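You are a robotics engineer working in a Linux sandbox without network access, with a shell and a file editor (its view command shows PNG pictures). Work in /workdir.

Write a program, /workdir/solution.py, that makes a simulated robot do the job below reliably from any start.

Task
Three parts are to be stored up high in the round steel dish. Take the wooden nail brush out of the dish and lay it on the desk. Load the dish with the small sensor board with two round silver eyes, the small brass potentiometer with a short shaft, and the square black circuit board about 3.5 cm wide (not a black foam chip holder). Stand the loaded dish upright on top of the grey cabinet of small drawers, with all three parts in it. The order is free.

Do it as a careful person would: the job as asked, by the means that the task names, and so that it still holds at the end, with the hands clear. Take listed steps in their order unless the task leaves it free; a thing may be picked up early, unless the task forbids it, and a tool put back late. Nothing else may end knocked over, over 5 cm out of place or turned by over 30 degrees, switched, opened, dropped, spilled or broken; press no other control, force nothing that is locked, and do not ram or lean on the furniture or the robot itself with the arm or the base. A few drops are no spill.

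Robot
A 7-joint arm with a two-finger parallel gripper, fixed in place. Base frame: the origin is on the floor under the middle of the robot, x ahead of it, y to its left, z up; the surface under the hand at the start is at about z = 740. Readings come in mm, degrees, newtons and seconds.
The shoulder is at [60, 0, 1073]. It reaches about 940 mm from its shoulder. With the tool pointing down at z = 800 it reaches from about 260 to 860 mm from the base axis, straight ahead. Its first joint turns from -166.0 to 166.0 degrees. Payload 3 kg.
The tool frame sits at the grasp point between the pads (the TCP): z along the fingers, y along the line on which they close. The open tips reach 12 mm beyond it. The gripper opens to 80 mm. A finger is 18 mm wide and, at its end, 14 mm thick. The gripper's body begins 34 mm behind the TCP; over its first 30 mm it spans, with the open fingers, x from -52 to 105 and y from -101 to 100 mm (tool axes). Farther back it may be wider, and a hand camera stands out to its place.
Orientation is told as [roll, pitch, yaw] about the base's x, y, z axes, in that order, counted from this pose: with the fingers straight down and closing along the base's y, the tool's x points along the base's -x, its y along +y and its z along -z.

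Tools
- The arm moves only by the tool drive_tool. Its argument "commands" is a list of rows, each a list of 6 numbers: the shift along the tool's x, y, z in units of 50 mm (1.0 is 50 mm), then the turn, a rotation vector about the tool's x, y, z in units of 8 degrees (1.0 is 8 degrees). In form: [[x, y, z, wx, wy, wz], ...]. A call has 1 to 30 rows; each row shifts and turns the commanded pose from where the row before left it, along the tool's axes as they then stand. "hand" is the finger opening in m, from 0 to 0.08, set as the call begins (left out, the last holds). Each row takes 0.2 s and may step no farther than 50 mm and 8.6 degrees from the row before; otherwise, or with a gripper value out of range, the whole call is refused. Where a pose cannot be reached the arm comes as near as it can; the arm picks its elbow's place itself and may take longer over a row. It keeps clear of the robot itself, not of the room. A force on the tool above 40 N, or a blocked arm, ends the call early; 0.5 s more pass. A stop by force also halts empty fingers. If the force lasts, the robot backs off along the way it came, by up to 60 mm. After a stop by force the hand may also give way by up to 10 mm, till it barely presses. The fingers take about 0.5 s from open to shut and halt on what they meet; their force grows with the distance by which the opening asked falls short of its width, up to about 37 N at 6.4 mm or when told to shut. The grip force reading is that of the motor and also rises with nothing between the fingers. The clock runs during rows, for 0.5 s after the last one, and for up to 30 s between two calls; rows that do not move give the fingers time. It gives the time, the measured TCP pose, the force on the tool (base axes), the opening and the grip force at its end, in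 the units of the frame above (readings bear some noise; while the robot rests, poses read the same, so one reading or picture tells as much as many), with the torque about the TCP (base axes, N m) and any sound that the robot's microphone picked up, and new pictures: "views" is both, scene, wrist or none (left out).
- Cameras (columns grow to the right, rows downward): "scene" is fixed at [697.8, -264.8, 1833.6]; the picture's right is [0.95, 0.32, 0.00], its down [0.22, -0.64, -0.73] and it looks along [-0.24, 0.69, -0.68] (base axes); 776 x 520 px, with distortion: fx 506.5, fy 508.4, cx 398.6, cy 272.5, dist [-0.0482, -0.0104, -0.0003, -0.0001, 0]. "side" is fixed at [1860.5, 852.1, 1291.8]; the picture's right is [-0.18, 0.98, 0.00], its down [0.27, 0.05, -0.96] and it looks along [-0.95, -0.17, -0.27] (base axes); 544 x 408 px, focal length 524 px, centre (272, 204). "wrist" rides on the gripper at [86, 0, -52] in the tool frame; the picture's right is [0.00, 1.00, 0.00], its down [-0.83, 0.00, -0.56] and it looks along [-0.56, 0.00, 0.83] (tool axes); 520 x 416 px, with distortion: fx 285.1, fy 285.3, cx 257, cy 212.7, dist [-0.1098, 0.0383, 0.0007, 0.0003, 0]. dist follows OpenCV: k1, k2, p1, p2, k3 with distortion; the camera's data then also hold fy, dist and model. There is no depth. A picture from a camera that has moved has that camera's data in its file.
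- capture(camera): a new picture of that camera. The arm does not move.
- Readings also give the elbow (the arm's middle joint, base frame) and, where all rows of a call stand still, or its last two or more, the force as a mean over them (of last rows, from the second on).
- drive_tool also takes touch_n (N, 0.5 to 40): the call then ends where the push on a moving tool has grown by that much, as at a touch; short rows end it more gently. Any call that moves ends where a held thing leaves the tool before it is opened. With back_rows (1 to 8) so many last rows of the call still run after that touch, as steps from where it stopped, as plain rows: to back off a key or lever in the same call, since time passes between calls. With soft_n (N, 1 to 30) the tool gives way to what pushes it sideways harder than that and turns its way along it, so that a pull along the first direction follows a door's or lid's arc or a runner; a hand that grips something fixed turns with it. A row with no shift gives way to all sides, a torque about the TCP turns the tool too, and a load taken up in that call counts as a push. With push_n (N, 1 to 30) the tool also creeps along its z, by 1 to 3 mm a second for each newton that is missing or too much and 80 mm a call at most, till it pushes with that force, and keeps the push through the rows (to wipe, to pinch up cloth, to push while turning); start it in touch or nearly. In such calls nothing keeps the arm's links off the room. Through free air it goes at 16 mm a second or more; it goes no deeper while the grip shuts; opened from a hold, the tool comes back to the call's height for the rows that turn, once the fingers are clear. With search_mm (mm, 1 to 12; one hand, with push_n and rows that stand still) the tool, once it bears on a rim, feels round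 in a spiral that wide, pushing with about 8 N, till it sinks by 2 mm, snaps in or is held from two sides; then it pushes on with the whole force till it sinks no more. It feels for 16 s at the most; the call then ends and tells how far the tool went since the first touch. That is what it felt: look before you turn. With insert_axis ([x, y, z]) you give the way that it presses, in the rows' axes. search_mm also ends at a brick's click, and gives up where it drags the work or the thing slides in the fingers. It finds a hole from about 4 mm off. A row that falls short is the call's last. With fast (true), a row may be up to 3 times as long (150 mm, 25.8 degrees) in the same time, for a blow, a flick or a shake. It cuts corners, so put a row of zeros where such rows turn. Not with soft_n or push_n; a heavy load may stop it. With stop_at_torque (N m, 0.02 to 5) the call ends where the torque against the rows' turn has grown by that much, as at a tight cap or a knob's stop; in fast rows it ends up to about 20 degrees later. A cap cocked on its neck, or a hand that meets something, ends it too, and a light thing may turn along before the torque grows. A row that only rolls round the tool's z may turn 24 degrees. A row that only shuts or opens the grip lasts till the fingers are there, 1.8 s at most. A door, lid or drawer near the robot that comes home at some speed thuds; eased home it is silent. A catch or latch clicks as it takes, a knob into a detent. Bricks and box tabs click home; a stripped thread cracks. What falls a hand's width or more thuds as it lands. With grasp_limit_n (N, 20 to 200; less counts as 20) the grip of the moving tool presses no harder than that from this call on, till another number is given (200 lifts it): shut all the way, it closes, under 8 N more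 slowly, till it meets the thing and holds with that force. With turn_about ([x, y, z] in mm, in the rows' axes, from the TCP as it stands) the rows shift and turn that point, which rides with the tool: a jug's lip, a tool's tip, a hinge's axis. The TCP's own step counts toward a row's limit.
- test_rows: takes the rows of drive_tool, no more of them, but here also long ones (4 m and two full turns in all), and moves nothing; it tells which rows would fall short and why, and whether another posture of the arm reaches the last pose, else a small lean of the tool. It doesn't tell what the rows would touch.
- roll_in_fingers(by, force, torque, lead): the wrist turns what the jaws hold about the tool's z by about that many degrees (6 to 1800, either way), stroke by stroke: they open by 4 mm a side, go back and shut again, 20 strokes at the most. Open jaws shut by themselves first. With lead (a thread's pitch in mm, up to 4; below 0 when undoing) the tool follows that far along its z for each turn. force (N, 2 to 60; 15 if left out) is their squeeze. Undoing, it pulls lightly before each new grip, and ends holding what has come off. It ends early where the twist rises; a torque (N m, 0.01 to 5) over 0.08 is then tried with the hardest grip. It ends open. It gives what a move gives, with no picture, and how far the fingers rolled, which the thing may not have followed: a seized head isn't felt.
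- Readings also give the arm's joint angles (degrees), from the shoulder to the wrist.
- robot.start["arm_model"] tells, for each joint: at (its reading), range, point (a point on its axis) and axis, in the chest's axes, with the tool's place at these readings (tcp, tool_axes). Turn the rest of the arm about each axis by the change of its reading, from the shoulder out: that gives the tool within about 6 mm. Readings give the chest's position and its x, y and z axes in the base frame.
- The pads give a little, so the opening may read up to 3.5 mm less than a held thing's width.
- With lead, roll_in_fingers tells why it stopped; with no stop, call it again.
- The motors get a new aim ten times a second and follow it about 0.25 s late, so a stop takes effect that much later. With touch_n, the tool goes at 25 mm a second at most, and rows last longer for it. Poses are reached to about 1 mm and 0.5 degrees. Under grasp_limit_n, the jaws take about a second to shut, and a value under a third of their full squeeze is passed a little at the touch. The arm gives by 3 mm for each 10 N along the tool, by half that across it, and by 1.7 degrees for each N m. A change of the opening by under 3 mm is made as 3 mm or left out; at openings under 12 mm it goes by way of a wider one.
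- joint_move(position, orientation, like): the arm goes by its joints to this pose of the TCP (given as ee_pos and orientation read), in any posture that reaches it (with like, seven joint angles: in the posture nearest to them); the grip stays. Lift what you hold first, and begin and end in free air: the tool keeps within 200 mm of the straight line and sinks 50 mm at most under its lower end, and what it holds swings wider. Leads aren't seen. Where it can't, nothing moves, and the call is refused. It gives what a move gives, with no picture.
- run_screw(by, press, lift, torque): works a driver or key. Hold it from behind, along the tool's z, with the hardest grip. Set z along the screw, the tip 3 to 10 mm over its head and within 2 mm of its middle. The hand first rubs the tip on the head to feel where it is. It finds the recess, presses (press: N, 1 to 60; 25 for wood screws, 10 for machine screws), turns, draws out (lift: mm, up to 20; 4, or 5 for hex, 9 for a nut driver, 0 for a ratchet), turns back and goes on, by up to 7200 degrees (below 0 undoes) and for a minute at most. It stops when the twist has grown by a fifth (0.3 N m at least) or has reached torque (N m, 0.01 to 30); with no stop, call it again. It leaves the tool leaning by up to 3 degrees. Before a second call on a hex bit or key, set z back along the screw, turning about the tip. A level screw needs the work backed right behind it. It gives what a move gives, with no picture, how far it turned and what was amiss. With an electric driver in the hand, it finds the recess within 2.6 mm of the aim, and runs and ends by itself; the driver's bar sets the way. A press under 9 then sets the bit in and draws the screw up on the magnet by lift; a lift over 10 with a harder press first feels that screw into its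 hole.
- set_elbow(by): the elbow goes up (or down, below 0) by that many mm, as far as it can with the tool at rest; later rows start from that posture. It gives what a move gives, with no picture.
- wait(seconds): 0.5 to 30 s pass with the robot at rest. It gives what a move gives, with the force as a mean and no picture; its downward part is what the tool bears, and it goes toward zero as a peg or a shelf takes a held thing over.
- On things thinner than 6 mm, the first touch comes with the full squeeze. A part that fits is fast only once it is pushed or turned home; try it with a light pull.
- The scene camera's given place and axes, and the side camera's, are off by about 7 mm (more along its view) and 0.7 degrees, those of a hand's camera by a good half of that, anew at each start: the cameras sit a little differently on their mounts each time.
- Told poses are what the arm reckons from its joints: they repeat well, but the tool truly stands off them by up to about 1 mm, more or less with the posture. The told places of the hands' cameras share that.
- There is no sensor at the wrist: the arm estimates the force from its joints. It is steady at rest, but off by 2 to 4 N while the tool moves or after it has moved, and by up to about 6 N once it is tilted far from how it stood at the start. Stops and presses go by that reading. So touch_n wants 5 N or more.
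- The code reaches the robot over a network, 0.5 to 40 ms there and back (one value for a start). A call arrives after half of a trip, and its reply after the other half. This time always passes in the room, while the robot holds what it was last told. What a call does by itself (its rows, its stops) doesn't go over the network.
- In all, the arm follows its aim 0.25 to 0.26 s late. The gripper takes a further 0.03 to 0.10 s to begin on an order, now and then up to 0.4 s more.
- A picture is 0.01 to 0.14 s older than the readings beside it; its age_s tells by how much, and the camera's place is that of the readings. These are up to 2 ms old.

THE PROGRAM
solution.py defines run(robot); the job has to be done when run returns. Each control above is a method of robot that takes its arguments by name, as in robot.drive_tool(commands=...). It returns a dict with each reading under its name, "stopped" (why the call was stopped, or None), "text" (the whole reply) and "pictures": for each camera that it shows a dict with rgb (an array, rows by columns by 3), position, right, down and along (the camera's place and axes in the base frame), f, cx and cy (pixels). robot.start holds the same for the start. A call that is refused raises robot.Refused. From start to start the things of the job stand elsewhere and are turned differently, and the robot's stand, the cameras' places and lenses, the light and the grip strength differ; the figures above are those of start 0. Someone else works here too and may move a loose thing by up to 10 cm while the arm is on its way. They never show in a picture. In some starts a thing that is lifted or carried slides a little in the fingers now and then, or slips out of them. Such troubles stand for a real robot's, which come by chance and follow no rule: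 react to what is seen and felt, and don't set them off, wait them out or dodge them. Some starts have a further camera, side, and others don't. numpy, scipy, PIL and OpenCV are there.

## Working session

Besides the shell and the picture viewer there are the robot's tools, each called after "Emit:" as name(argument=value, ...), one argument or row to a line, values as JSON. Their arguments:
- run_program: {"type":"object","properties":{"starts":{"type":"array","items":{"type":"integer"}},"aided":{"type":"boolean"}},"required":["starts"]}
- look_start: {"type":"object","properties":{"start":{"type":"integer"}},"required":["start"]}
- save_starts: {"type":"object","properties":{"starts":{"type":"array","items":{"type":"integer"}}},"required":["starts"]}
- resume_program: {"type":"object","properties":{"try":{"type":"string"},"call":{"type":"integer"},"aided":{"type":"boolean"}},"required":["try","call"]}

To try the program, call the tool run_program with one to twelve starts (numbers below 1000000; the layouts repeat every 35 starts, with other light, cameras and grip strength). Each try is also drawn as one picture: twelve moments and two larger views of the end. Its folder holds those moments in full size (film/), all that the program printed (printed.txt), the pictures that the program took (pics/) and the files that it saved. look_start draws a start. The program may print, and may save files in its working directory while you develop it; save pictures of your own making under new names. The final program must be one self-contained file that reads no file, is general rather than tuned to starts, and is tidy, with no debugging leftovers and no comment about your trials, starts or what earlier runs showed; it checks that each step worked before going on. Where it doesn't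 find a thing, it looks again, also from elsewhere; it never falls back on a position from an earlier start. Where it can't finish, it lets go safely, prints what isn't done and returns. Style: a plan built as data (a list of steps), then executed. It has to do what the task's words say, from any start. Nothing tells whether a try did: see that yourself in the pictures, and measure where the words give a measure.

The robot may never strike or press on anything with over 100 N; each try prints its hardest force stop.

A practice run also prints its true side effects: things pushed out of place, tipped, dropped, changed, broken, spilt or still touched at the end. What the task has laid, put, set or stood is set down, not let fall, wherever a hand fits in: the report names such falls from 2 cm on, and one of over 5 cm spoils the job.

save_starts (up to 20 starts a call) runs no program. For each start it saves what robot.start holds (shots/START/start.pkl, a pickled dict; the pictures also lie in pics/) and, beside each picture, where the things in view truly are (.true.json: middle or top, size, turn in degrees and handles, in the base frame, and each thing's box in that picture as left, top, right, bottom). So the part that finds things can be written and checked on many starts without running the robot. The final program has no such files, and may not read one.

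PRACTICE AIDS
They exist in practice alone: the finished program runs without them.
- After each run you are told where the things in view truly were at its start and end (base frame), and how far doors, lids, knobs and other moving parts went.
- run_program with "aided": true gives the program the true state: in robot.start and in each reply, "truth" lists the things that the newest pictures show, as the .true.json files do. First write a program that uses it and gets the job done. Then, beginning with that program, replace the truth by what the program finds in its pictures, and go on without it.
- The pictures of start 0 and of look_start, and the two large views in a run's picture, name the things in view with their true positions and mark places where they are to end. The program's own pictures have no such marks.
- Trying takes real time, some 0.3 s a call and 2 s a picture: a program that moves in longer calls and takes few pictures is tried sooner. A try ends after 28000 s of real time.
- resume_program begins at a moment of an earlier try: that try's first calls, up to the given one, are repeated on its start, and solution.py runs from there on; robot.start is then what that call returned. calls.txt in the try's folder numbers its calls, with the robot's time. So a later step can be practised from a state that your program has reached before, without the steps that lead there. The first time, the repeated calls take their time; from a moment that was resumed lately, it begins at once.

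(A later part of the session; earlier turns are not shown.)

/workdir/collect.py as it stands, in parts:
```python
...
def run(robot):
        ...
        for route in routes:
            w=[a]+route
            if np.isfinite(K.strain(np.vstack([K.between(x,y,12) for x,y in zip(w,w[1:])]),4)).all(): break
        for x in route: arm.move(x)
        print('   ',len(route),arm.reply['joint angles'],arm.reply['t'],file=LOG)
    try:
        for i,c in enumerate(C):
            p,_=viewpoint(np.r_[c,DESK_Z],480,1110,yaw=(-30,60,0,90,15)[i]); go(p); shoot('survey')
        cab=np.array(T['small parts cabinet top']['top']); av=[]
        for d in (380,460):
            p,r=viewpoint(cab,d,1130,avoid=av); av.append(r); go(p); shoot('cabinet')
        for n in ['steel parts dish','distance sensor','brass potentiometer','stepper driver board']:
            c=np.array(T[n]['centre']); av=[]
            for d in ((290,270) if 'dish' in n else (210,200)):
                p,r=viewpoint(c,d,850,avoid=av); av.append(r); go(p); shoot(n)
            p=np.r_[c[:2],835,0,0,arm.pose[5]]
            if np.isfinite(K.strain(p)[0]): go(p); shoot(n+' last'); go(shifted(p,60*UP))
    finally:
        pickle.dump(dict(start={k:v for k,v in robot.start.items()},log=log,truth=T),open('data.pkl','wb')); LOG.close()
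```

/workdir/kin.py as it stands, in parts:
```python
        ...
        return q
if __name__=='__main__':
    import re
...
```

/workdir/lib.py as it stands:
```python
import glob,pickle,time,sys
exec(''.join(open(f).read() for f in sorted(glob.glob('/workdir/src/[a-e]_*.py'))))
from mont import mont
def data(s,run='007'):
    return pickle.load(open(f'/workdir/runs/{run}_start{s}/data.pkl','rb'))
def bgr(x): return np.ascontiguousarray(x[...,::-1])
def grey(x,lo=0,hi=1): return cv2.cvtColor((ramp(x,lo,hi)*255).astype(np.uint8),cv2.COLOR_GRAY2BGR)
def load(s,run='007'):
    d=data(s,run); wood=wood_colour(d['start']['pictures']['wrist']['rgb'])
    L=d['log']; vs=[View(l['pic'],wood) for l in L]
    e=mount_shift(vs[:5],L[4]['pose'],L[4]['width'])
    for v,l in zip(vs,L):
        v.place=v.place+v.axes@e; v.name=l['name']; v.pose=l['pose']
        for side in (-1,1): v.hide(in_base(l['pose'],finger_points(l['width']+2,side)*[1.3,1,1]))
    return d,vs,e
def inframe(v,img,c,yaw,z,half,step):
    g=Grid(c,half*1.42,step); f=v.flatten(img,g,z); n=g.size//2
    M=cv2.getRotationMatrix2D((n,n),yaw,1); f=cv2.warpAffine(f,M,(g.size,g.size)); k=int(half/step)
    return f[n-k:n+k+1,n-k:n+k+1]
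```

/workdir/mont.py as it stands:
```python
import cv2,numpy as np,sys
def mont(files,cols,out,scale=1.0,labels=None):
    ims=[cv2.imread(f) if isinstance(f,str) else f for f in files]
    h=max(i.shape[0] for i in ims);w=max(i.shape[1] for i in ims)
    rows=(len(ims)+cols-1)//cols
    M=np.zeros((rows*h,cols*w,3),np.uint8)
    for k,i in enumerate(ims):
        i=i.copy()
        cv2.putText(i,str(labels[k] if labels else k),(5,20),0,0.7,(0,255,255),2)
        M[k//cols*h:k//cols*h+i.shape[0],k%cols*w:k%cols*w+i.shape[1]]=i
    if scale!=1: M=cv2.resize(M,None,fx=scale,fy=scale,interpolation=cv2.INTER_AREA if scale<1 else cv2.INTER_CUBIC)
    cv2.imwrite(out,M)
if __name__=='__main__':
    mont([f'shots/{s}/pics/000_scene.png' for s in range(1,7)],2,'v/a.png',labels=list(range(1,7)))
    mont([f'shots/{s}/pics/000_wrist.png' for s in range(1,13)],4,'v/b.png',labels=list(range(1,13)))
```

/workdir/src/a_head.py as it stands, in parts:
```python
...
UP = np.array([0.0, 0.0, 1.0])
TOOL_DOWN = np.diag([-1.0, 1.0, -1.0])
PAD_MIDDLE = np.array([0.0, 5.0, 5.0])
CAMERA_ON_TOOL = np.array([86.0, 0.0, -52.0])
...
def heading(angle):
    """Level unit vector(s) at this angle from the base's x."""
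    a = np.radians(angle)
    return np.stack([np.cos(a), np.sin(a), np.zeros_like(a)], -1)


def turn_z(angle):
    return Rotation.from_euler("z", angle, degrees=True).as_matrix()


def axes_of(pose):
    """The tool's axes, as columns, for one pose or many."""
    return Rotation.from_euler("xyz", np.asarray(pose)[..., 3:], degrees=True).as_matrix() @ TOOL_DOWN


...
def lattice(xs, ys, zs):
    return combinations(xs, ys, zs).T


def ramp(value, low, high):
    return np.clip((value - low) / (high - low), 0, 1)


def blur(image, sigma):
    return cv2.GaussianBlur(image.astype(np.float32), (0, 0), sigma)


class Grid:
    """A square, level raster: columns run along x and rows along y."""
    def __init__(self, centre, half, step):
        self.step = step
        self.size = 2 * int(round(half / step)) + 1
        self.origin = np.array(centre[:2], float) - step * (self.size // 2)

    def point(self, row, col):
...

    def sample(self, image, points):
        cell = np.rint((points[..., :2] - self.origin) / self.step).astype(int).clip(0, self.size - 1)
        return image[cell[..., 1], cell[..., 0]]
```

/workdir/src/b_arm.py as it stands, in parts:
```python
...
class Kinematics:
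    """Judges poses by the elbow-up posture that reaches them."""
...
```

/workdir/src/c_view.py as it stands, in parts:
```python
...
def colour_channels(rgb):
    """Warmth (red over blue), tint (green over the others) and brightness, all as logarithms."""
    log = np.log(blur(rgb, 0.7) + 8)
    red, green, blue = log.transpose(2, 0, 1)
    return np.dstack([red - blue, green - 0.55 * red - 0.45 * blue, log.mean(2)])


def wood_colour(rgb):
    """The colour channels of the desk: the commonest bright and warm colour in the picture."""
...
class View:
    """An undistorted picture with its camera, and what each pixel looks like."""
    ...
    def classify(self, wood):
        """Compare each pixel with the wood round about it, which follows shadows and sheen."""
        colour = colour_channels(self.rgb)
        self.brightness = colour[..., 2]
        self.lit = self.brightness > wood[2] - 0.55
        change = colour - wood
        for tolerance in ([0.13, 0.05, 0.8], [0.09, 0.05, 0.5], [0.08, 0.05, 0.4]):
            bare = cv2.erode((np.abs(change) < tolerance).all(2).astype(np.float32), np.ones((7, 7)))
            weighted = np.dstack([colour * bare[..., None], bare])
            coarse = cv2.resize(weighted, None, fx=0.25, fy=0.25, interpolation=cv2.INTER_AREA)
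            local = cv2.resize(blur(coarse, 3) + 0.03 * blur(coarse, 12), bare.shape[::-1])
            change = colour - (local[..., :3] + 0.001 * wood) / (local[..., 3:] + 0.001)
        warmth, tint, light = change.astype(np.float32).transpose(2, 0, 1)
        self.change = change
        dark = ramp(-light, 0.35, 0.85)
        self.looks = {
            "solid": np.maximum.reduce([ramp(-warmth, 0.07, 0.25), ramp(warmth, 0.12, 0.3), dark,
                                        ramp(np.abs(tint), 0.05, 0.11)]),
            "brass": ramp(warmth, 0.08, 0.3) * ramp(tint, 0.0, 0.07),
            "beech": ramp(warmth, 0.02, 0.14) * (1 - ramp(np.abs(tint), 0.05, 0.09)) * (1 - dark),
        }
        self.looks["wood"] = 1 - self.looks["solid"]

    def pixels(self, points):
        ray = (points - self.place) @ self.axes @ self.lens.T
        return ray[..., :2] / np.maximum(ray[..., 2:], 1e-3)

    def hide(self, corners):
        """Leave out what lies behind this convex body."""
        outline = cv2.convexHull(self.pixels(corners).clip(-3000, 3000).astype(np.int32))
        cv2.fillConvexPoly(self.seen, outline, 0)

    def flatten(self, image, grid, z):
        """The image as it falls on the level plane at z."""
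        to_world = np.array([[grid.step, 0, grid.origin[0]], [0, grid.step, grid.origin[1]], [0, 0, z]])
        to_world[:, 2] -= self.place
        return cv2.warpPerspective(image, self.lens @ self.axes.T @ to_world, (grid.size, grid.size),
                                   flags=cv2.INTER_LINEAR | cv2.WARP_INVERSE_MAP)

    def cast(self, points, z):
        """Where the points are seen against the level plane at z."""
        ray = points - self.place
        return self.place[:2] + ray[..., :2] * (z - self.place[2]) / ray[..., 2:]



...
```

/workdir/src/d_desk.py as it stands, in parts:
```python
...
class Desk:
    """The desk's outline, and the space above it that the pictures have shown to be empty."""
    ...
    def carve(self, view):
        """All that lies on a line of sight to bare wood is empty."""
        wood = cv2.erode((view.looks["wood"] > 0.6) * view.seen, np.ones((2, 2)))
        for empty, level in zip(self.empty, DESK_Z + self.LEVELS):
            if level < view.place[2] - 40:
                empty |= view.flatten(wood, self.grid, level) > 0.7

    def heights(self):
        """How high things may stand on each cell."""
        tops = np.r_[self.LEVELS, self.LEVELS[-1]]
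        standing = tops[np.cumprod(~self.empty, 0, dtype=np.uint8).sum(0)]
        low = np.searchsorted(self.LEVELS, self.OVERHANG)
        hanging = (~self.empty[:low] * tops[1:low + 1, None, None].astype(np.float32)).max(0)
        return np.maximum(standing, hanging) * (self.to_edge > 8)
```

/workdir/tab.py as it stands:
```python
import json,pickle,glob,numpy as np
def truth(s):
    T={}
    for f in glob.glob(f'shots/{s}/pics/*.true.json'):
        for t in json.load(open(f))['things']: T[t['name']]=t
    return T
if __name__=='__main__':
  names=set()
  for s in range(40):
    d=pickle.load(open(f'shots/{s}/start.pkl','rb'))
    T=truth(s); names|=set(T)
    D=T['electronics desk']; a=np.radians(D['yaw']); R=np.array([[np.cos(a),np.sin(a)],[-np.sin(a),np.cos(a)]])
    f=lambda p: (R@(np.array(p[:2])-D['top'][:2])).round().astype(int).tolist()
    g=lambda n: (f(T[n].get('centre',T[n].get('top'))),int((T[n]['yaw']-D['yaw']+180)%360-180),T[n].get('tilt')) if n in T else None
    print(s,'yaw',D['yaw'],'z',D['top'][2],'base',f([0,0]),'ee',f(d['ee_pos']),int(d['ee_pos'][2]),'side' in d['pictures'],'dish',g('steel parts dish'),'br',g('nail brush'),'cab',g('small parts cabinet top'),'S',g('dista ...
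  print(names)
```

View /workdir/v/a.png

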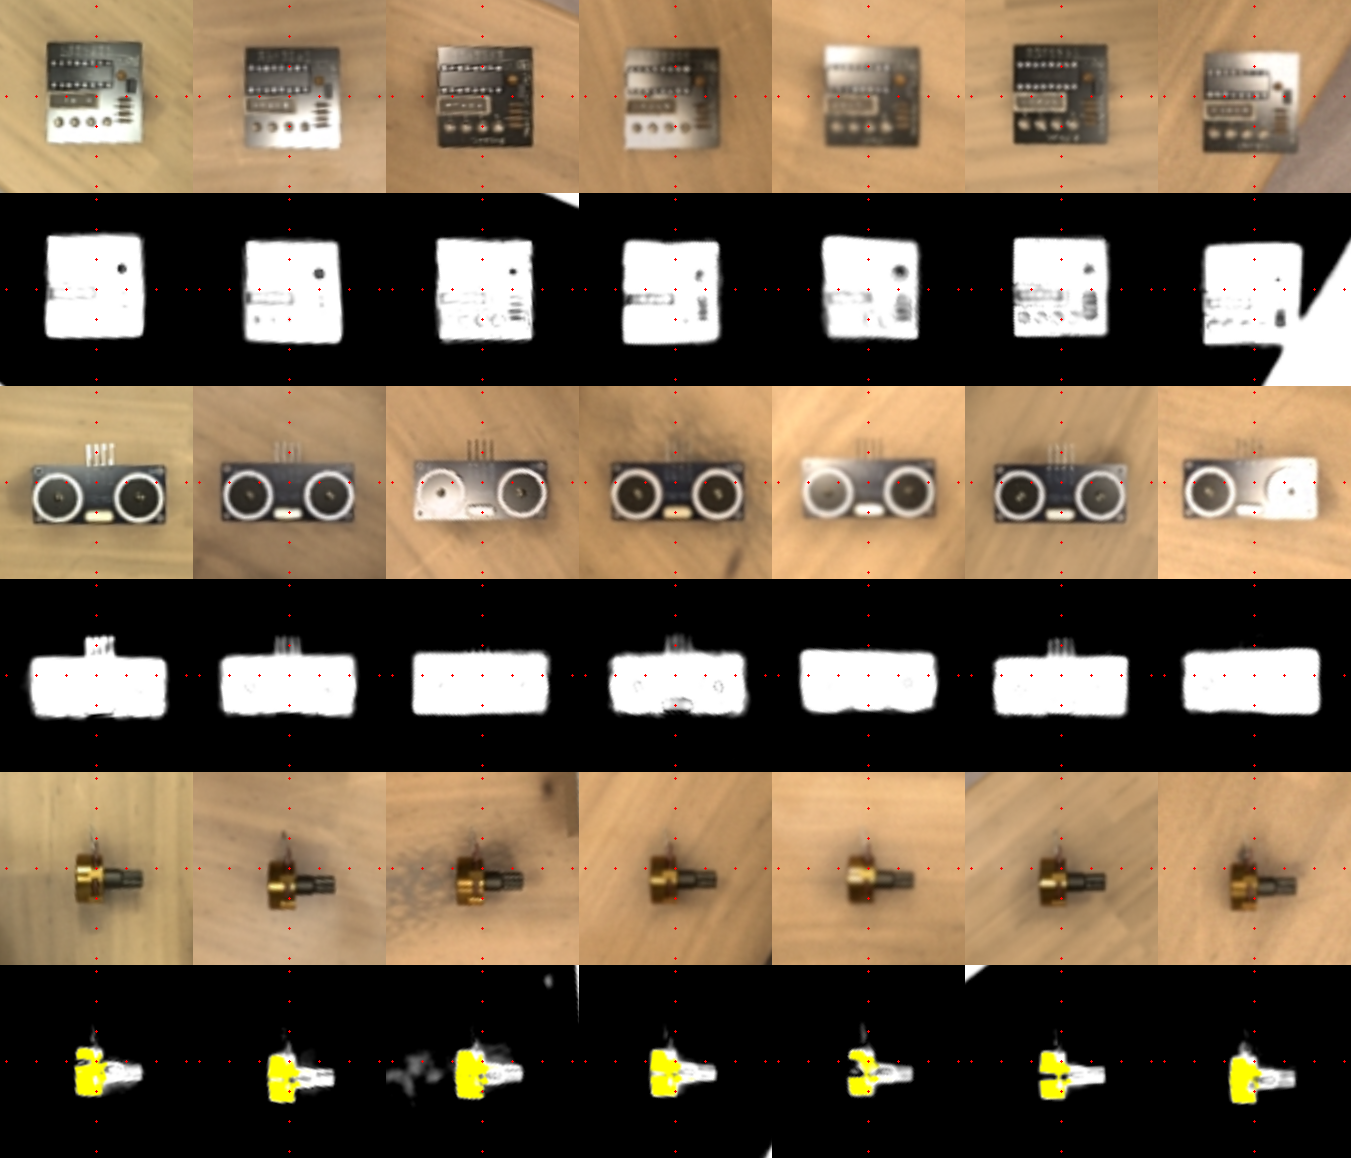

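```bash
cd /workdir && cat > src/e_shapes.py <<'EOF'


# ---------------------------------------------------------------- shapes and how they are found

def box(half_x, half_y, low, high):
    return lattice((-half_x, half_x), (-half_y, half_y), (low, high))


def post(radius, low, high, x=0.0, y=0.0):
    """An upright cylinder."""
    ring = radius * heading(np.arange(0, 360, 20.0)) + (x, y, 0)
    return np.vstack([ring + low * UP, ring + high * UP])


def roller(radius, first, last, z):
    """A cylinder that lies along y."""
    return post(radius, first, last, y=z)[:, [0, 2, 1]]


@dataclass
class Sighting:
    """A shape's foot point and turn, and how well it fits the pictures there."""
    shape: "Shape"
    place: np.ndarray
    yaw: float
    score: float


class Shape:
    """Something to be matched against pictures, on level ground at a known height."""

    radius, height, period, guesses = 0.0, 0.0, 360, 1

    def fit(self, views, near, half, step, yaws):
        grid = Grid(near, half + self.radius + 12, step)
        scores = self.scores(views, grid, near[2], yaws)
        scores[:, np.abs(grid.points() - near[:2]).max(2) > half] = -1
        best = np.argmax(scores.max((1, 2)))
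        return Sighting(self, np.r_[grid.best(scores[best]), near[2]], yaws[best], float(scores[best].max()))

    def find(self, views, near, half, allowed=None):
        """Sightings within half of near, the best first."""
        grid = Grid(near, half + self.radius + 12, 4.0)
        promise = self.promise(views, grid, near[2])
        wanted = (promise == ndimage.maximum_filter(promise, 7)) & (np.abs(grid.points() - near[:2]).max(2) <= half)
        if allowed:
            wanted &= allowed(grid.points())
        found = []
        for spot in grid.points()[wanted][np.argsort(-promise[wanted])[:self.guesses]]:
            rough = self.fit(views, np.r_[spot, near[2]], 14, 2.0, np.arange(0, self.period, 10.0))
            found.append(self.fit(views, rough.place, 4, 0.5 + self.radius / 150, rough.yaw + self.FINE_TURNS))
        return sorted(found, key=lambda sighting: -sighting.score)


class Body(Shape):
    """Convex pieces, matched by their silhouettes; each layer is (weight, look, pieces)."""

    FINE_TURNS = np.arange(-8, 9, 2.0)

    def __init__(self, period, *layers):
        self.period, self.layers, self.guesses = period, layers, 8
        self.corners = np.vstack([piece for _, _, pieces in layers for piece in pieces])
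        self.radius, self.height = np.hypot(*self.corners[:, :2].T).max(), self.corners[:, 2].max()

    def promise(self, views, grid, ground):
        """High where a blob of the right size and look lies."""
        level, size = ground + self.height / 2, self.radius / grid.step
        total, count = 0.0, 0.2
        for view in views:
            look = sum(weight * view.looks[name] for weight, name, _ in self.layers)
            look, seen = view.flatten(look, grid, level), view.flatten(view.seen, grid, level)
            seen *= np.linalg.norm(grid.points() - view.place[:2], axis=2) < 1.2 * (view.place[2] - level)
            total += seen * (blur(look, 0.4 * size) - 1.3 * blur(look, 1.1 * size))
            count += seen
        return total / count

    def scores(self, views, grid, ground, yaws):
        """The look inside the silhouette less that in a band round it."""
        level, centre = ground + self.height / 2, np.r_[grid.middle, ground]
        views = [view for view in views if view.sees(centre + post(self.radius, 0, self.height))]
        views = sorted(views, key=lambda view: np.linalg.norm(view.place - centre))[:3]
        scores = np.zeros((len(yaws), grid.size, grid.size), np.float32)
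        patch = Grid(centre, self.radius + 0.6 * self.height + 6, grid.step)
        band = cv2.getStructuringElement(cv2.MORPH_ELLIPSE, (2 * int(round(4.5 / grid.step)) + 1,) * 2)
        for view, (weight, name, pieces) in itertools.product(views, self.layers):
            look = view.flatten(view.looks[name], grid, level)
            for score, yaw in zip(scores, yaws):
                inside = patch.draw([view.cast(piece @ turn_z(yaw).T + centre, level) for piece in pieces])
                round_it = cv2.dilate(inside, band) - inside
                kernel = inside / inside.sum() - round_it / round_it.sum()
                score += weight / len(views) * cv2.filter2D(look, -1, kernel)
        return scores


class Outline(Shape):
    """A level, closed line at a height, matched by the edges that run along it."""

    def __init__(self, period, height, corners):
        self.period, self.height, self.guesses = period, height, 3
        self.FINE_TURNS = np.arange(-6, 6.5, 1.0) if period > 1 else np.zeros(1)
        self.corners, self.radius = corners, np.hypot(*corners[:, :2].T).max()
        sides = np.roll(corners, -1, 0) - corners
        self.points = np.vstack([corner + np.arange(0, 1, 1 / np.linalg.norm(side))[:, None] * side
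                                 for corner, side in zip(corners, sides)])

    def promise(self, views, grid, ground):
        return self.scores(views, grid, ground, np.arange(0, self.period, 3.0)).max(0)

    def scores(self, views, grid, ground, yaws):
        """The share of the line that has an edge along it."""
        edges, count = 0.0, 0.1
        for view in views:
            seen = cv2.erode(view.flatten(view.seen, grid, ground + self.height), np.ones((5, 5)))
            edges += seen[..., None] * view.edges(grid, ground + self.height)
            count += seen
        edges = edges / count[..., None]
        patch, scores = Grid((0, 0), self.radius + 4, grid.step), []
        for yaw in yaws:
            points = self.points @ turn_z(yaw).T
            along = np.roll(points, -1, 0) - points
            twice = -heading(2 * np.degrees(np.arctan2(along[:, 1], along[:, 0])))[:, :2]
            kernel = np.zeros((patch.size, patch.size, 2), np.float32)
            np.add.at(kernel, patch.cells(points), twice / len(points))
            scores.append(sum(cv2.filter2D(edges[..., i], -1, kernel[..., i], borderType=cv2.BORDER_CONSTANT)
                              for i in (0, 1)))
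        return np.array(scores)


SENSOR_SHAPE = Body(180, (1, "solid", [box(10, 22.5, 0, 3), post(8, 0, 14, y=-13.3), post(8, 0, 14, y=13.3)]))
POT_CASE = roller(8.3, -10.5, -2.5, 8.3)
POT_SHAPE = Body(360, (0.6, "solid", [POT_CASE, roller(3.3, -2.5, 10.5, 8)]), (0.4, "brass", [POT_CASE]))
BOARD_SHAPE = Body(180, (1, "solid", [box(16, 17, 0, 2), box(12, 9, 0, 8)]))
FOAM_SHAPE = Body(180, (1, "solid", [box(13, 17, 0, 8)]))
BRUSH_SHAPE = Body(180, (1, "beech", [np.vstack([post(10, 22, 34, x, y) for x in (-37, 37) for y in (-8, 8)])]))
DISH_SHAPE = Outline(1, 42, 74 * heading(np.arange(0, 360, 6.0)))
CABINET_SHAPE = Outline(180, 300, box(200, 80, 0, 0)[[0, 2, 6, 4]])
EOF
python - <<'EOF'
s=open('/workdir/src/a_head.py').read()
s=s.replace('''        self.origin = np.array(centre[:2], float) - step * (self.size // 2)
''','''        self.middle = np.array(centre[:2], float)
        self.origin = self.middle - step * (self.size // 2)
''')
s=s.replace('''    def sample(self, image, points):
        cell = np.rint((points[..., :2] - self.origin) / self.step).astype(int).clip(0, self.size - 1)
        return image[cell[..., 1], cell[..., 0]]
''','''    def cells(self, points):
        """The rows and the columns that the points fall in."""
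        cell = np.rint((points[..., :2] - self.origin) / self.step).astype(int).clip(0, self.size - 1)
        return cell[..., 1], cell[..., 0]

    def draw(self, clouds):
        """The share of each cell that the convex hulls of these point clouds cover."""
        fine = np.zeros((4 * self.size, 4 * self.size), np.uint8)
        for cloud in clouds:
            corners = np.rint(4 * (cloud[:, :2] - self.origin) / self.step + 1.5).astype(np.int32)
            cv2.fillConvexPoly(fine, cv2.convexHull(corners), 255)
        return cv2.resize(fine, (self.size, self.size), interpolation=cv2.INTER_AREA).astype(np.float32) / 255
''')
open('/workdir/src/a_head.py','w').write(s)
s=open('/workdir/src/c_view.py').read()
s=s.replace('''    def hide(self''','''    def sees(self, points):
        """True if nearly all of the points are in plain sight."""
        return ndimage.map_coordinates(self.seen, self.pixels(points)[:, ::-1].T, order=0).mean() > 0.9

    def hide(self''')
s=s.replace('''    def cast(self''','''    def edges(self, grid, z):
        """On the level plane at z: the direction across each edge, its angle doubled, of length up to 1."""
        pixel = np.linalg.norm(self.place - np.r_[grid.middle, z]) / self.lens[0, 0]
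        flat = blur(self.flatten(self.colour, grid, z), max(0.8, 0.7 * pixel / grid.step))
        dy, dx = np.array(np.gradient(flat, axis=(0, 1))) * max(1, pixel / grid.step)
        return np.dstack([(dx * dx - dy * dy).sum(2), 2 * (dx * dy).sum(2)]) / (
            (dx * dx + dy * dy).sum(2, keepdims=True) + 0.04 ** 2)

    def cast(self''')
s=s.replace('''        colour = colour_channels(self.rgb)
        self.brightness''','''        self.colour = colour = colour_channels(self.rgb)
        self.brightness''')
open('/workdir/src/c_view.py','w').write(s)
EOF
cat > t1.py <<'EOF'
from lib import *
OFF={'stepper driver board':(0,0,0,BOARD_SHAPE,740),'distance sensor':(0,3.5,90,SENSOR_SHAPE,740),'brass potentiometer':(4.5,3.5,-90,POT_SHAPE,740),'nail brush':(0,0,0,BRUSH_SHAPE,754),'steel parts dish':(0,0,0,DISH_SHAPE,740),'small parts cabinet top':(0,0,0,CABINET_SHAPE,740)}
def tru(T,n):
    o=OFF[n]; t=T[n]; return np.r_[(np.array(t.get('centre',t.get('top')))+turn_z(t['yaw'])@[o[0],o[1],0])[:2],o[4]],t['yaw']+o[2],o[3]
def err(f,p,y): 
    P=f.shape.period
    return '%.2f(%.0f,%.0f,%.0f)'%(f.score,*(f.place-p)[:2],(f.yaw-y+P/2)%P-P/2)
if __name__=='__main__':
  for s in (7,32,8,34,16,1,11,24):
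    d,vs,e=load(s); T=d['truth']; K=Kinematics(d['start'])
    print('---',s)
    for n in OFF:
        if n not in T: continue
        p,y,sh=tru(T,n); t=time.time()
        if 'brush' in n: F=sh.find(vs[:5],p+(20,10,0),60)
        else: F=sh.find(vs[:5],np.r_[K.shoulder[:2],p[2]],950,lambda P:K.radius(P)<950)
        out=f'{n[:12]:12} {time.time()-t:.1f}s '+' '.join(err(f,p,y) for f in F[:3])+' | '
        key={'nail brush':'steel parts dish','small parts cabinet top':'cabinet'}.get(n,n)
        for v in vs:
            if v.name.startswith(key):
                F=sh.find([v],p+(20,10,0),120)
                out+=err(F[0],p,y)+('/%.2f '%F[1].score if len(F)>1 else ' ')
        print(out)
EOF
python t1.py
```

```text
--- 7
stepper driv 3.5s 0.85(1,-2,-1) 0.72(378,-266,41) 0.72(378,-306,41) | 0.91(1,-1,-1)/0.53 0.85(0,-2,1)/0.26 0.89(0,-1,-1)/0.51 
distance sen 3.7s 0.76(-1,-2,-1) 0.52(146,202,-87) 0.50(145,244,-85) | 0.85(0,-1,1)/0.48 0.79(0,-2,-1)/0.10 0.88(0,-1,-1)/0.08 
brass potent 8.3s 0.55(-2,-1,0) 0.35(23,-493,88) 0.30(-96,-202,-170) | 0.77(-1,-0,0)/0.27 0.73(-1,-2,-4)/0.28 0.77(-1,-1,0)/0.29 
nail brush   0.5s 0.41(0,-5,0) | 0.02(4,13,12)/0.01 0.75(2,-4,0)/0.00 
steel parts  0.9s 0.75(2,-1,0) 0.31(26,309,0) 0.30(440,-378,0) | 0.79(1,-1,0)/0.16 0.70(2,-3,0)/0.22 
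small parts  21.6s 0.32(-513,-622,0) 0.23(-395,-634,-4) 0.20(-489,-530,-8) | 0.50(-4,-2,0)/0.37 0.34(-4,-8,1)/0.29 
--- 32
stepper driv 3.1s 0.79(-1,-3,-1) 0.75(-235,398,-7) 0.67(-235,353,85) | 0.89(1,-1,-1)/0.52 0.87(1,-1,-1)/0.51 0.85(0,0,89)/0.53 
distance sen 3.4s 0.77(1,-2,0) 0.52(-25,-98,-60) 0.50(-143,460,-48) | 0.88(0,-1,0)/0.49 0.77(-1,-1,0)/0.55 0.81(-1,-1,0)/0.54 
brass potent 7.4s 0.45(-0,-4,-1) 0.38(-149,273,13) 0.31(-191,274,21) | 0.78(2,0,-1)/0.17 0.64(2,-2,7)/0.00 0.62(2,-1,7)/0.00 
nail brush   0.6s 0.78(-2,-3,2) | 0.01(-4,17,-10)/0.00 0.69(-2,-5,-2)/0.00 
steel parts  0.8s 0.76(-3,-2,0) 0.38(-285,867,0) 0.35(-287,840,0) | 0.65(0,-0,0)/0.15 0.76(-1,-3,0)/0.18 
small parts  21.5s 0.31(387,546,0) 0.31(387,546,0) 0.30(387,572,0) | 0.64(0,-2,0)/0.46 0.67(-4,-4,0)/0.51 
--- 8
stepper driv 3.8s 0.84(-1,2,1) 0.76(385,-97,23) 0.76(385,-58,23) | 0.90(0,-1,1)/0.27 0.85(-1,-1,-1)/0.27 0.85(-1,0,-89)/0.27 
distance sen 4.2s 0.76(-1,-0,0) 0.50(75,316,-34) 0.49(-190,-141,88) | 0.91(0,-1,0)/0.53 0.85(-1,-2,0)/0.45 0.88(-1,-1,0)/0.43 
brass potent 11.4s 0.55(-2,-2,-4) 0.38(-5,-189,-6) 0.34(37,-191,-2) | 0.79(-1,-2,-2)/0.37 0.77(-1,-3,-2)/0.32 0.77(-1,-3,0)/0.36 
nail brush   0.4s 0.01(1,-1,4) | 0.03(3,0,6)/0.00 0.74(-0,-4,-4)/0.00 0.75(-1,-3,-4)/0.00 
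steel parts  0.8s 0.78(2,-2,0) 0.33(6,276,0) 0.32(-266,182,0) | 0.75(1,1,0)/0.15 0.72(0,-3,0)/0.19 0.68(-1,-1,0)/0.25 
small parts  19.2s 0.35(-273,-508,-2) 0.33(-269,-432,-2) 0.31(-467,-570,0) | 0.44(-2,-2,0)/0.27 0.56(-4,2,0)/0.42 
--- 34
stepper driv 3.8s 0.76(-0,-0,0) 0.70(347,280,70) 0.55(224,139,-64) | 0.89(-1,-2,0)/0.30 0.85(1,0,-2)/0.44 0.89(0,-1,0)/0.35 
distance sen 3.9s 0.64(-0,-1,-3) 0.52(-348,12,-41) 0.49(-390,12,-39) | 0.87(0,-1,-1)/0.57 0.77(2,-2,1)/0.51 0.80(1,-1,-1)/0.50 
brass potent 8.9s 0.64(-3,0,-2) 0.32(303,40,122) 0.28(379,39,-62) | 0.76(-1,-1,-2)/0.29 0.69(0,-2,2)/0.37 0.74(-1,-1,2)/0.32 
nail brush   0.7s 0.57(3,0,0) | 0.02(-43,1,6)/0.01 0.76(5,-2,-2)/0.02 0.79(5,-2,-2)/0.00 
steel parts  0.8s 0.71(-3,0,0) 0.30(230,435,0) 0.29(14,28,0) | 0.77(-2,0,0)/0.15 0.67(0,-1,0)/0.22 0.70(1,-1,0)/0.11 
small parts  18.9s 0.30(582,-449,-1) 0.30(174,-481,0) 0.24(710,-335,3) | 0.55(-2,-2,0)/0.32 0.39(-2,-4,0)/0.35 
--- 16
stepper driv 3.7s 0.71(-3,1,-1) 0.67(106,262,19) 0.56(-551,211,-69) | 0.87(1,-1,1)/0.18 0.85(0,-1,-89)/0.50 0.88(1,-1,-89)/0.28 
distance sen 3.9s 0.76(-0,-2,-2) 0.49(389,192,44) 0.49(-119,74,42) | 0.90(1,-1,0)/0.47 0.84(2,-1,0)/0.43 0.88(1,-1,0)/0.44 
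brass potent 8.1s 0.48(-3,1,-2) 0.33(376,46,-2) 0.31(297,45,178) | 0.63(0,1,2)/0.36 0.72(1,-1,6)/0.25 0.74(1,0,6)/0.37 
nail brush   0.6s 0.43(1,-1,0) | 0.16(-19,1,2)/0.00 0.75(7,-3,0)/0.01 0.79(7,-2,-2)/0.00 
steel parts  0.8s 0.75(0,2,0) 0.33(361,414,0) 0.28(228,444,0) | 0.76(-2,0,0)/0.15 0.69(3,-2,0)/0.25 0.64(2,-1,0)/0.11 
small parts  17.1s 0.28(584,-465,1) 0.21(772,-463,0) 0.20(484,-489,0) | 0.48(0,-4,0)/0.29 0.52(-2,-4,0)/0.34 
--- 1
stepper driv 3.5s 0.79(3,1,-1) 0.51(-163,145,-53) 0.48(-697,302,-5) | 0.86(0,1,-1)/0.27 0.86(1,-2,-3)/0.00 
distance sen 3.8s 0.68(-1,3,-1) 0.52(-348,83,27) 0.51(160,-147,69) | 0.89(0,1,1)/0.52 0.82(1,-1,1)/0.48 0.87(1,-1,1)/0.20 
brass potent 6.9s 0.58(-1,3,3) 0.37(360,229,141) 0.29(356,18,165) | 0.72(-1,1,1)/0.18 0.74(0,-1,-1)/0.19 0.78(-1,-1,1)/0.18 
nail brush   0.5s 0.79(1,2,0) | 0.16(-19,2,4) 0.84(2,-2,0)/0.02 0.79(6,-2,0)/0.00 
steel parts  0.7s 0.79(-0,4,0) 0.28(81,437,0) 0.26(-309,31,0) | 0.78(0,1,0)/0.14 0.72(0,1,0)/0.15 0.69(1,-1,0)/0.13 
small parts  17.1s 0.33(188,-505,0) 0.30(530,-545,1) 0.21(442,-381,1) | 0.57(2,-2,0)/0.36 0.57(2,-2,0)/0.39 
--- 11
stepper driv 3.4s 0.66(137,406,-55) 0.48(30,95,33) 0.48(-524,357,33) | 0.76(1,0,1)/0.50 0.83(3,0,1)/0.50 0.81(3,0,-1)/0.51 
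distance sen 3.7s 0.72(1,-0,-2) 0.53(-371,192,-76) 0.49(-413,191,-76) | 0.89(1,1,0)/0.43 0.84(3,-1,0)/0.40 0.88(2,0,0)/0.40 
brass potent 9.3s 0.34(2,-0,2) 0.28(130,108,-64) 0.27(2,-63,-6) | 0.76(3,1,0)/0.40 0.75(5,-1,-2)/0.36 0.79(3,0,0)/0.35 
nail brush   0.8s 0.82(1,0,0) | 0.33(-11,2,6)/0.00 0.73(9,-2,-2)/0.02 0.77(7,-0,0)/0.00 
steel parts  0.8s 0.79(-0,-0,0) 0.36(-279,3,0) 0.32(-320,3,0) | 0.77(1,1,0)/0.15 0.68(4,-1,0)/0.20 0.65(3,0,0)/0.22 
small parts  18.3s 0.30(524,-337,-2) 0.26(526,-239,1) 0.25(796,-285,-88) | 0.50(4,-4,0)/0.31 0.36(2,-4,0)/0.33 
--- 24
stepper driv 3.8s 0.72(-2,-3,1) 0.51(-318,265,7) 0.48(-393,259,-79) | 
distance sen 4.0s 0.67(-1,-3,1) 0.52(-197,210,-9) 0.49(-241,209,-3) | 
brass potent 8.8s 0.41(-2,-4,1) 0.25(175,-149,-101) 0.24(180,-173,-13) | 
nail brush   0.5s 0.78(-1,-4,0) | 
steel parts  0.8s 0.74(-2,-3,0) 0.31(-303,23,0) 0.28(-277,2,0) | 
small parts  17.1s 0.37(480,-561,1) 0.32(440,-561,1) 0.27(392,-401,1) | 
```

```bash
cd /workdir && cat > t2.py <<'EOF'
from t1 import *
J=[];E=[];S=[]
rows=[[],[],[]]
for s in (7,32,8,34,16,1,11):
    d,vs,e=load(s); T=d['truth']; wood=wood_colour(d['start']['pictures']['wrist']['rgb'])
    for n in list(OFF)[:3]+['steel parts dish']:
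        p,y,sh=tru(T,n)
        for v in vs:
            if v.name.startswith(n):
                f=sh.fit([v],p,8,0.5,np.array([y]))
                ray=p+UP*sh.height*(1 if 'dish' in n else .4)-v.place
                J.append(np.array([[1,0,-ray[0]/ray[2]],[0,1,-ray[1]/ray[2]]])@v.axes); E.append((f.place-p)[:2]); S.append(s)
    v=[v for v in vs if v.name=='steel parts dish'][0]; p,y,_=tru(T,'nail brush')
    rows[0].append(bgr(inframe(v,v.rgb,p,y,785,95,1)))
    rows[1].append(grey(inframe(v,v.colour[...,0]-wood[0],p,y,785,95,1),-0.5,0.5))
    rows[2].append(grey(inframe(v,v.colour[...,2]-wood[2],p,y,785,95,1),-1,1))
J=np.array(J);E=np.array(E);S=np.array(S)
x=np.linalg.lstsq(J.reshape(-1,3),-E.ravel(),rcond=None)[0]
R=E+J@x; print(x,E.std(0),R.mean(0),R.std(0),np.abs(R).max())
print('tool frame',v.axes@x@axes_of(v.pose))
for s in set(S): print(s,R[S==s].mean(0).round(1),R[S==s].std(0).round(1))
mont(sum(rows,[]),7,'v/a.png',labels=['']*99)
EOF
python t2.py
```

```text
[ 0.23960147  1.30642742 -4.87056445] [1.2573515  1.02141377] [ 0.04841343 -0.09745238] [1.03496236 0.79646409] 2.8742857408817164
tool frame [ 1.65012853  0.24176582 -4.76499577]
32 [ 0.5 -0.1] [0.6 0.6]
1 [-0.7  0.7] [0.8 0.8]
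34 [-1.1 -0.7] [0.8 0.8]
7 [ 0.4 -0.3] [0.6 0.5]
8 [-0.  -0.4] [0.4 0.9]
11 [1.3 0.4] [0.9 0.4]
16 [-0.1 -0.2] [0.8 0.5]
```

View /workdir/v/a.png

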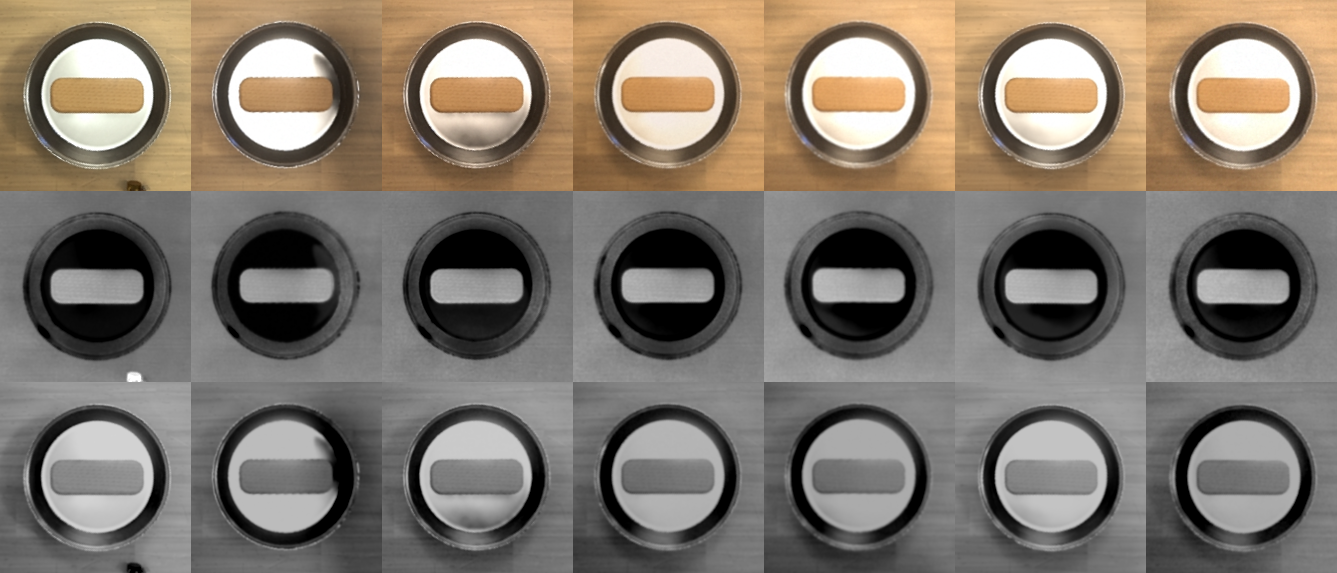

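```bash
cd /workdir && python - <<'EOF'
s=open('/workdir/src/a_head.py').read()
s=s.replace("PAD_MIDDLE = np.array([0.0, 5.0, 5.0])","PAD_MIDDLE = np.array([0.0, 7.0, 1.5])")
open('/workdir/src/a_head.py','w').write(s)
s=open('/workdir/src/c_view.py').read()
s=s.replace('''            "beech": ramp(warmth, 0.02, 0.14) * (1 - ramp(np.abs(tint), 0.05, 0.09)) * (1 - dark),
''','''            "beech": ramp(colour[..., 0] - wood[0], -0.12, 0.16).astype(np.float32),
''')
open('/workdir/src/c_view.py','w').write(s)
s=open('/workdir/src/e_shapes.py').read()
s=s.replace("grid = Grid(near, half + self.radius + 12, 4.0)","grid = Grid(near, half + self.radius + 12, max(4.0, self.radius / 30))")
s=s.replace('''        found = []
        for spot in grid.points()[wanted][np.argsort(-promise[wanted])[:self.guesses]]:
            rough = self.fit(views, np.r_[spot, near[2]], 14, 2.0, np.arange(0, self.period, 10.0))
            found.append(self.fit(views, rough.place, 4, 0.5 + self.radius / 150, rough.yaw + self.FINE_TURNS))
        return sorted(found, key=lambda sighting: -sighting.score)
''','''        spots = grid.points()[wanted][np.argsort(-promise[wanted])[:self.guesses]]
        found = [self.fit(views, np.r_[spot, near[2]], 14, grid.step / 2, self.turns) for spot in spots]
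        return sorted(found, key=lambda sighting: -sighting.score)

    def refine(self, views, rough):
        yaws = rough.yaw + np.linspace(-0.7, 0.7, 11) * self.period / len(self.turns)
        return self.fit(views, rough.place, 5, 0.5 + self.radius / 150, yaws)
''')
s=s.replace('''    FINE_TURNS = np.arange(-8, 9, 2.0)

''','')
s=s.replace('''        self.period, self.layers, self.guesses = period, layers, 8
''','''        self.period, self.turns, self.guesses = period, np.arange(0, period, 12.0), 8
        self.layers = layers
''')
s=s.replace('''        self.period, self.height, self.guesses = period, height, 3
        self.FINE_TURNS = np.arange(-6, 6.5, 1.0) if period > 1 else np.zeros(1)
''','''        self.period, self.turns, self.guesses = period, np.arange(0, period, 3.0), 3
        self.height = height
''')
s=s.replace("ground, np.arange(0, self.period, 3.0)).max(0)","ground, self.turns).max(0)")
open('/workdir/src/e_shapes.py','w').write(s)
EOF
cat > t2.py <<'EOF'
from t1 import *
from tab import truth
ims=[]
for s in range(35):
    d=pickle.load(open(f'shots/{s}/start.pkl','rb')); T=truth(s); K=Kinematics(d)
    V={c:View(p,wood_colour(p['rgb'])) for c,p in d['pictures'].items()}
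    desk=Desk(K.shoulder,[V['scene'],V['wrist']])
    if 'small parts cabinet top' not in T: print(s,'none'); continue
    p,y,sh=tru(T,'small parts cabinet top'); t=time.time()
    F=sh.find([V['scene']],np.r_[K.shoulder[:2],740],950,lambda P:(K.radius(P)<980)&(ndimage.maximum_filter(desk.to_edge,61)[desk.grid.cells(P)]>0))
    print(s,'%.1fs'%(time.time()-t),[err(f,p,y) for f in F[:2]],int(V['scene'].sees(p+sh.corners@turn_z(y).T+300*UP)))
    ims.append(bgr(inframe(V['scene'],V['scene'].rgb,p,y,1040,260,2.6))[40:-40])
mont(ims,7,'v/a.png')
EOF
python t2.py
```

```text
0 9.7s ['0.46(633,-346,0)', '0.42(228,-443,3)'] 1
1 10.5s ['0.49(-34,-6,0)', '0.45(178,-411,3)'] 1
2 9.8s ['0.46(9,-16,0)', '0.46(415,-666,0)'] 1
3 9.9s ['0.74(2,5,0)', '0.49(117,9,0)'] 1
4 10.9s ['0.60(8,8,0)', '0.49(-240,-3,0)'] 0
5 11.2s ['0.70(-1,13,0)', '0.47(139,13,0)'] 1
6 10.9s ['0.53(-10,-13,0)', '0.51(-64,-416,0)'] 0
7 10.1s ['0.71(-7,1,0)', '0.54(-165,-89,0)'] 1
8 9.8s ['0.42(-136,-538,0)', '0.41(-7,26,0)'] 1
9 10.6s ['0.75(0,-6,0)', '0.50(-219,37,0)'] 1
10 10.0s ['0.42(501,-659,0)', '0.39(-20,9,0)'] 1
11 10.7s ['0.51(5,-34,0)', '0.44(361,-670,0)'] 1
12 10.2s ['0.46(763,-386,-87)', '0.42(17,-5,0)'] 1
13 9.9s ['0.58(-16,-2,0)', '0.55(390,-45,0)'] 0
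14 9.5s ['0.46(659,-113,0)', '0.40(91,-713,15)'] 1
15 9.4s ['0.47(540,-81,-3)', '0.46(-20,-465,0)'] 1
16 9.7s ['0.65(9,5,0)', '0.55(490,2,0)'] 0
17 10.4s ['0.47(698,-465,-90)', '0.38(483,-163,0)'] 1
18 11.0s ['0.69(-5,-5,0)', '0.44(131,-5,0)'] 1
19 11.0s ['0.52(-5,16,0)', '0.50(476,-81,3)'] 1
20 11.2s ['0.73(-20,5,0)', '0.45(163,-217,0)'] 1
21 9.6s ['0.77(-7,-3,0)', '0.56(-7,22,0)'] 1
22 10.4s ['0.47(515,-128,-3)', '0.41(250,-666,0)'] 1
23 9.8s ['0.76(11,8,0)', '0.54(15,-89,0)'] 1
24 10.6s ['0.65(7,-5,0)', '0.49(-55,-382,0)'] 0
25 11.3s ['0.62(-16,2,0)', '0.52(106,2,0)'] 1
26 11.5s ['0.42(-587,9,0)', '0.38(2,1,0)'] 1
27 10.3s ['0.43(429,-688,0)', '0.43(899,-375,-87)'] 1
28 9.9s ['0.45(630,-307,0)', '0.43(23,-41,0)'] 1
29 9.3s ['0.52(-16,-23,0)', '0.40(458,-400,0)'] 1
30 9.3s ['0.44(684,-275,0)', '0.41(382,-738,0)'] 1
31 9.7s ['0.43(713,-232,0)', '0.40(-91,-601,-9)'] 1
32 9.5s ['0.58(-4,18,0)', '0.51(262,560,0)'] 1
33 10.1s ['0.61(-5,-2,0)', '0.48(-48,-372,0)'] 0
34 11.3s ['0.53(16,6,0)', '0.45(-16,-440,0)'] 1
```

View /workdir/v/a.png

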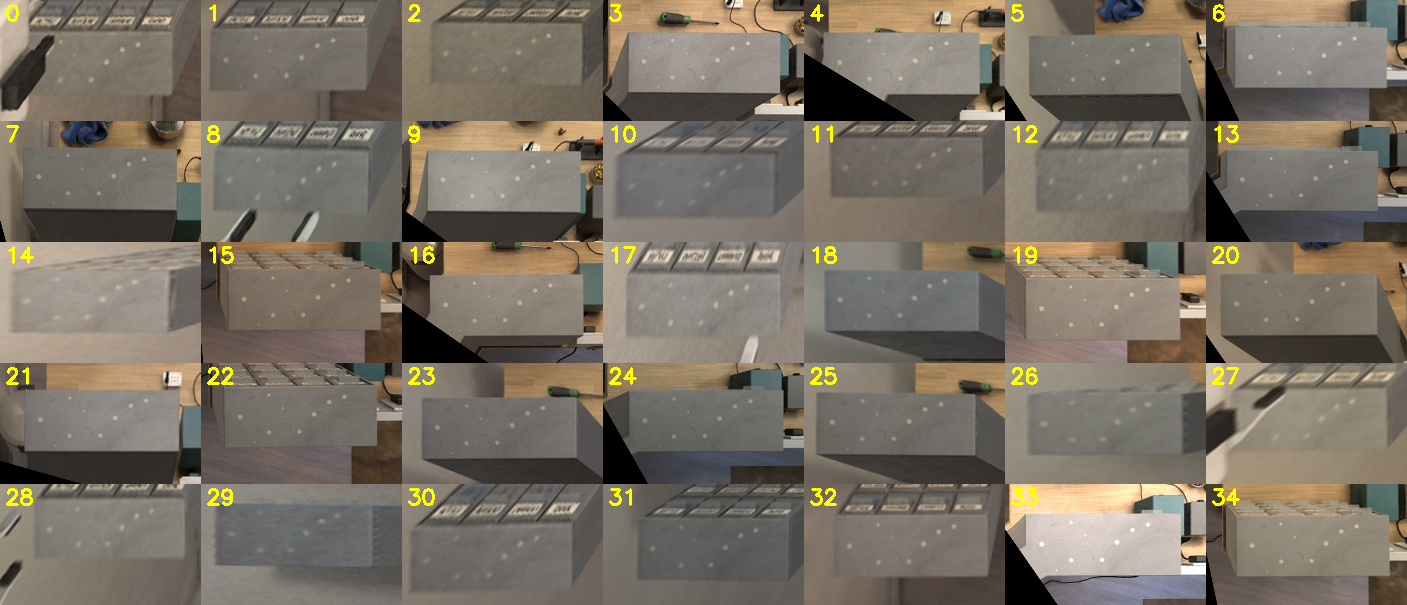

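```bash
cd /workdir && cat > t2.py <<'EOF'
from t1 import *
ims=[]
for s in (7,32,8,34,16,1,11,24):
    d,vs,e=load(s); T=d['truth']; K=Kinematics(d['start'])
    p=d['start']['pictures']['scene']; sc=View(p,wood_colour(p['rgb']))
    desk=Desk(K.shoulder,[sc]+vs[:5]); t=time.time()
    for v in vs[:5]: desk.carve(v)
    H=desk.heights(); print(time.time()-t)
    D=T['electronics desk']
    im=cv2.applyColorMap((np.sqrt(H/320)*255).astype(np.uint8),cv2.COLORMAP_JET); im[~desk.inside]=0
    c=(np.array(D['top'][:2])-desk.grid.origin)/4
    p,y,sh=tru(T,'small parts cabinet top')
    cv2.polylines(im,[(((p+sh.corners@turn_z(y).T)[:,:2]-desk.grid.origin)/4).astype(np.int32)],True,(255,255,255))
    M=cv2.getRotationMatrix2D(tuple(c),D['yaw'],1.5); M[:,2]+=np.array([300,130])-c
    ims.append(cv2.warpAffine(im,M,(600,340))[::-1])
mont(ims,2,'v/a.png')
EOF
python t2.py
```

```text
0.6813638210296631
0.47130894660949707
0.4514029026031494
0.5155227184295654
0.3489558696746826
0.3391134738922119
0.5683059692382812
0.5290470123291016
```

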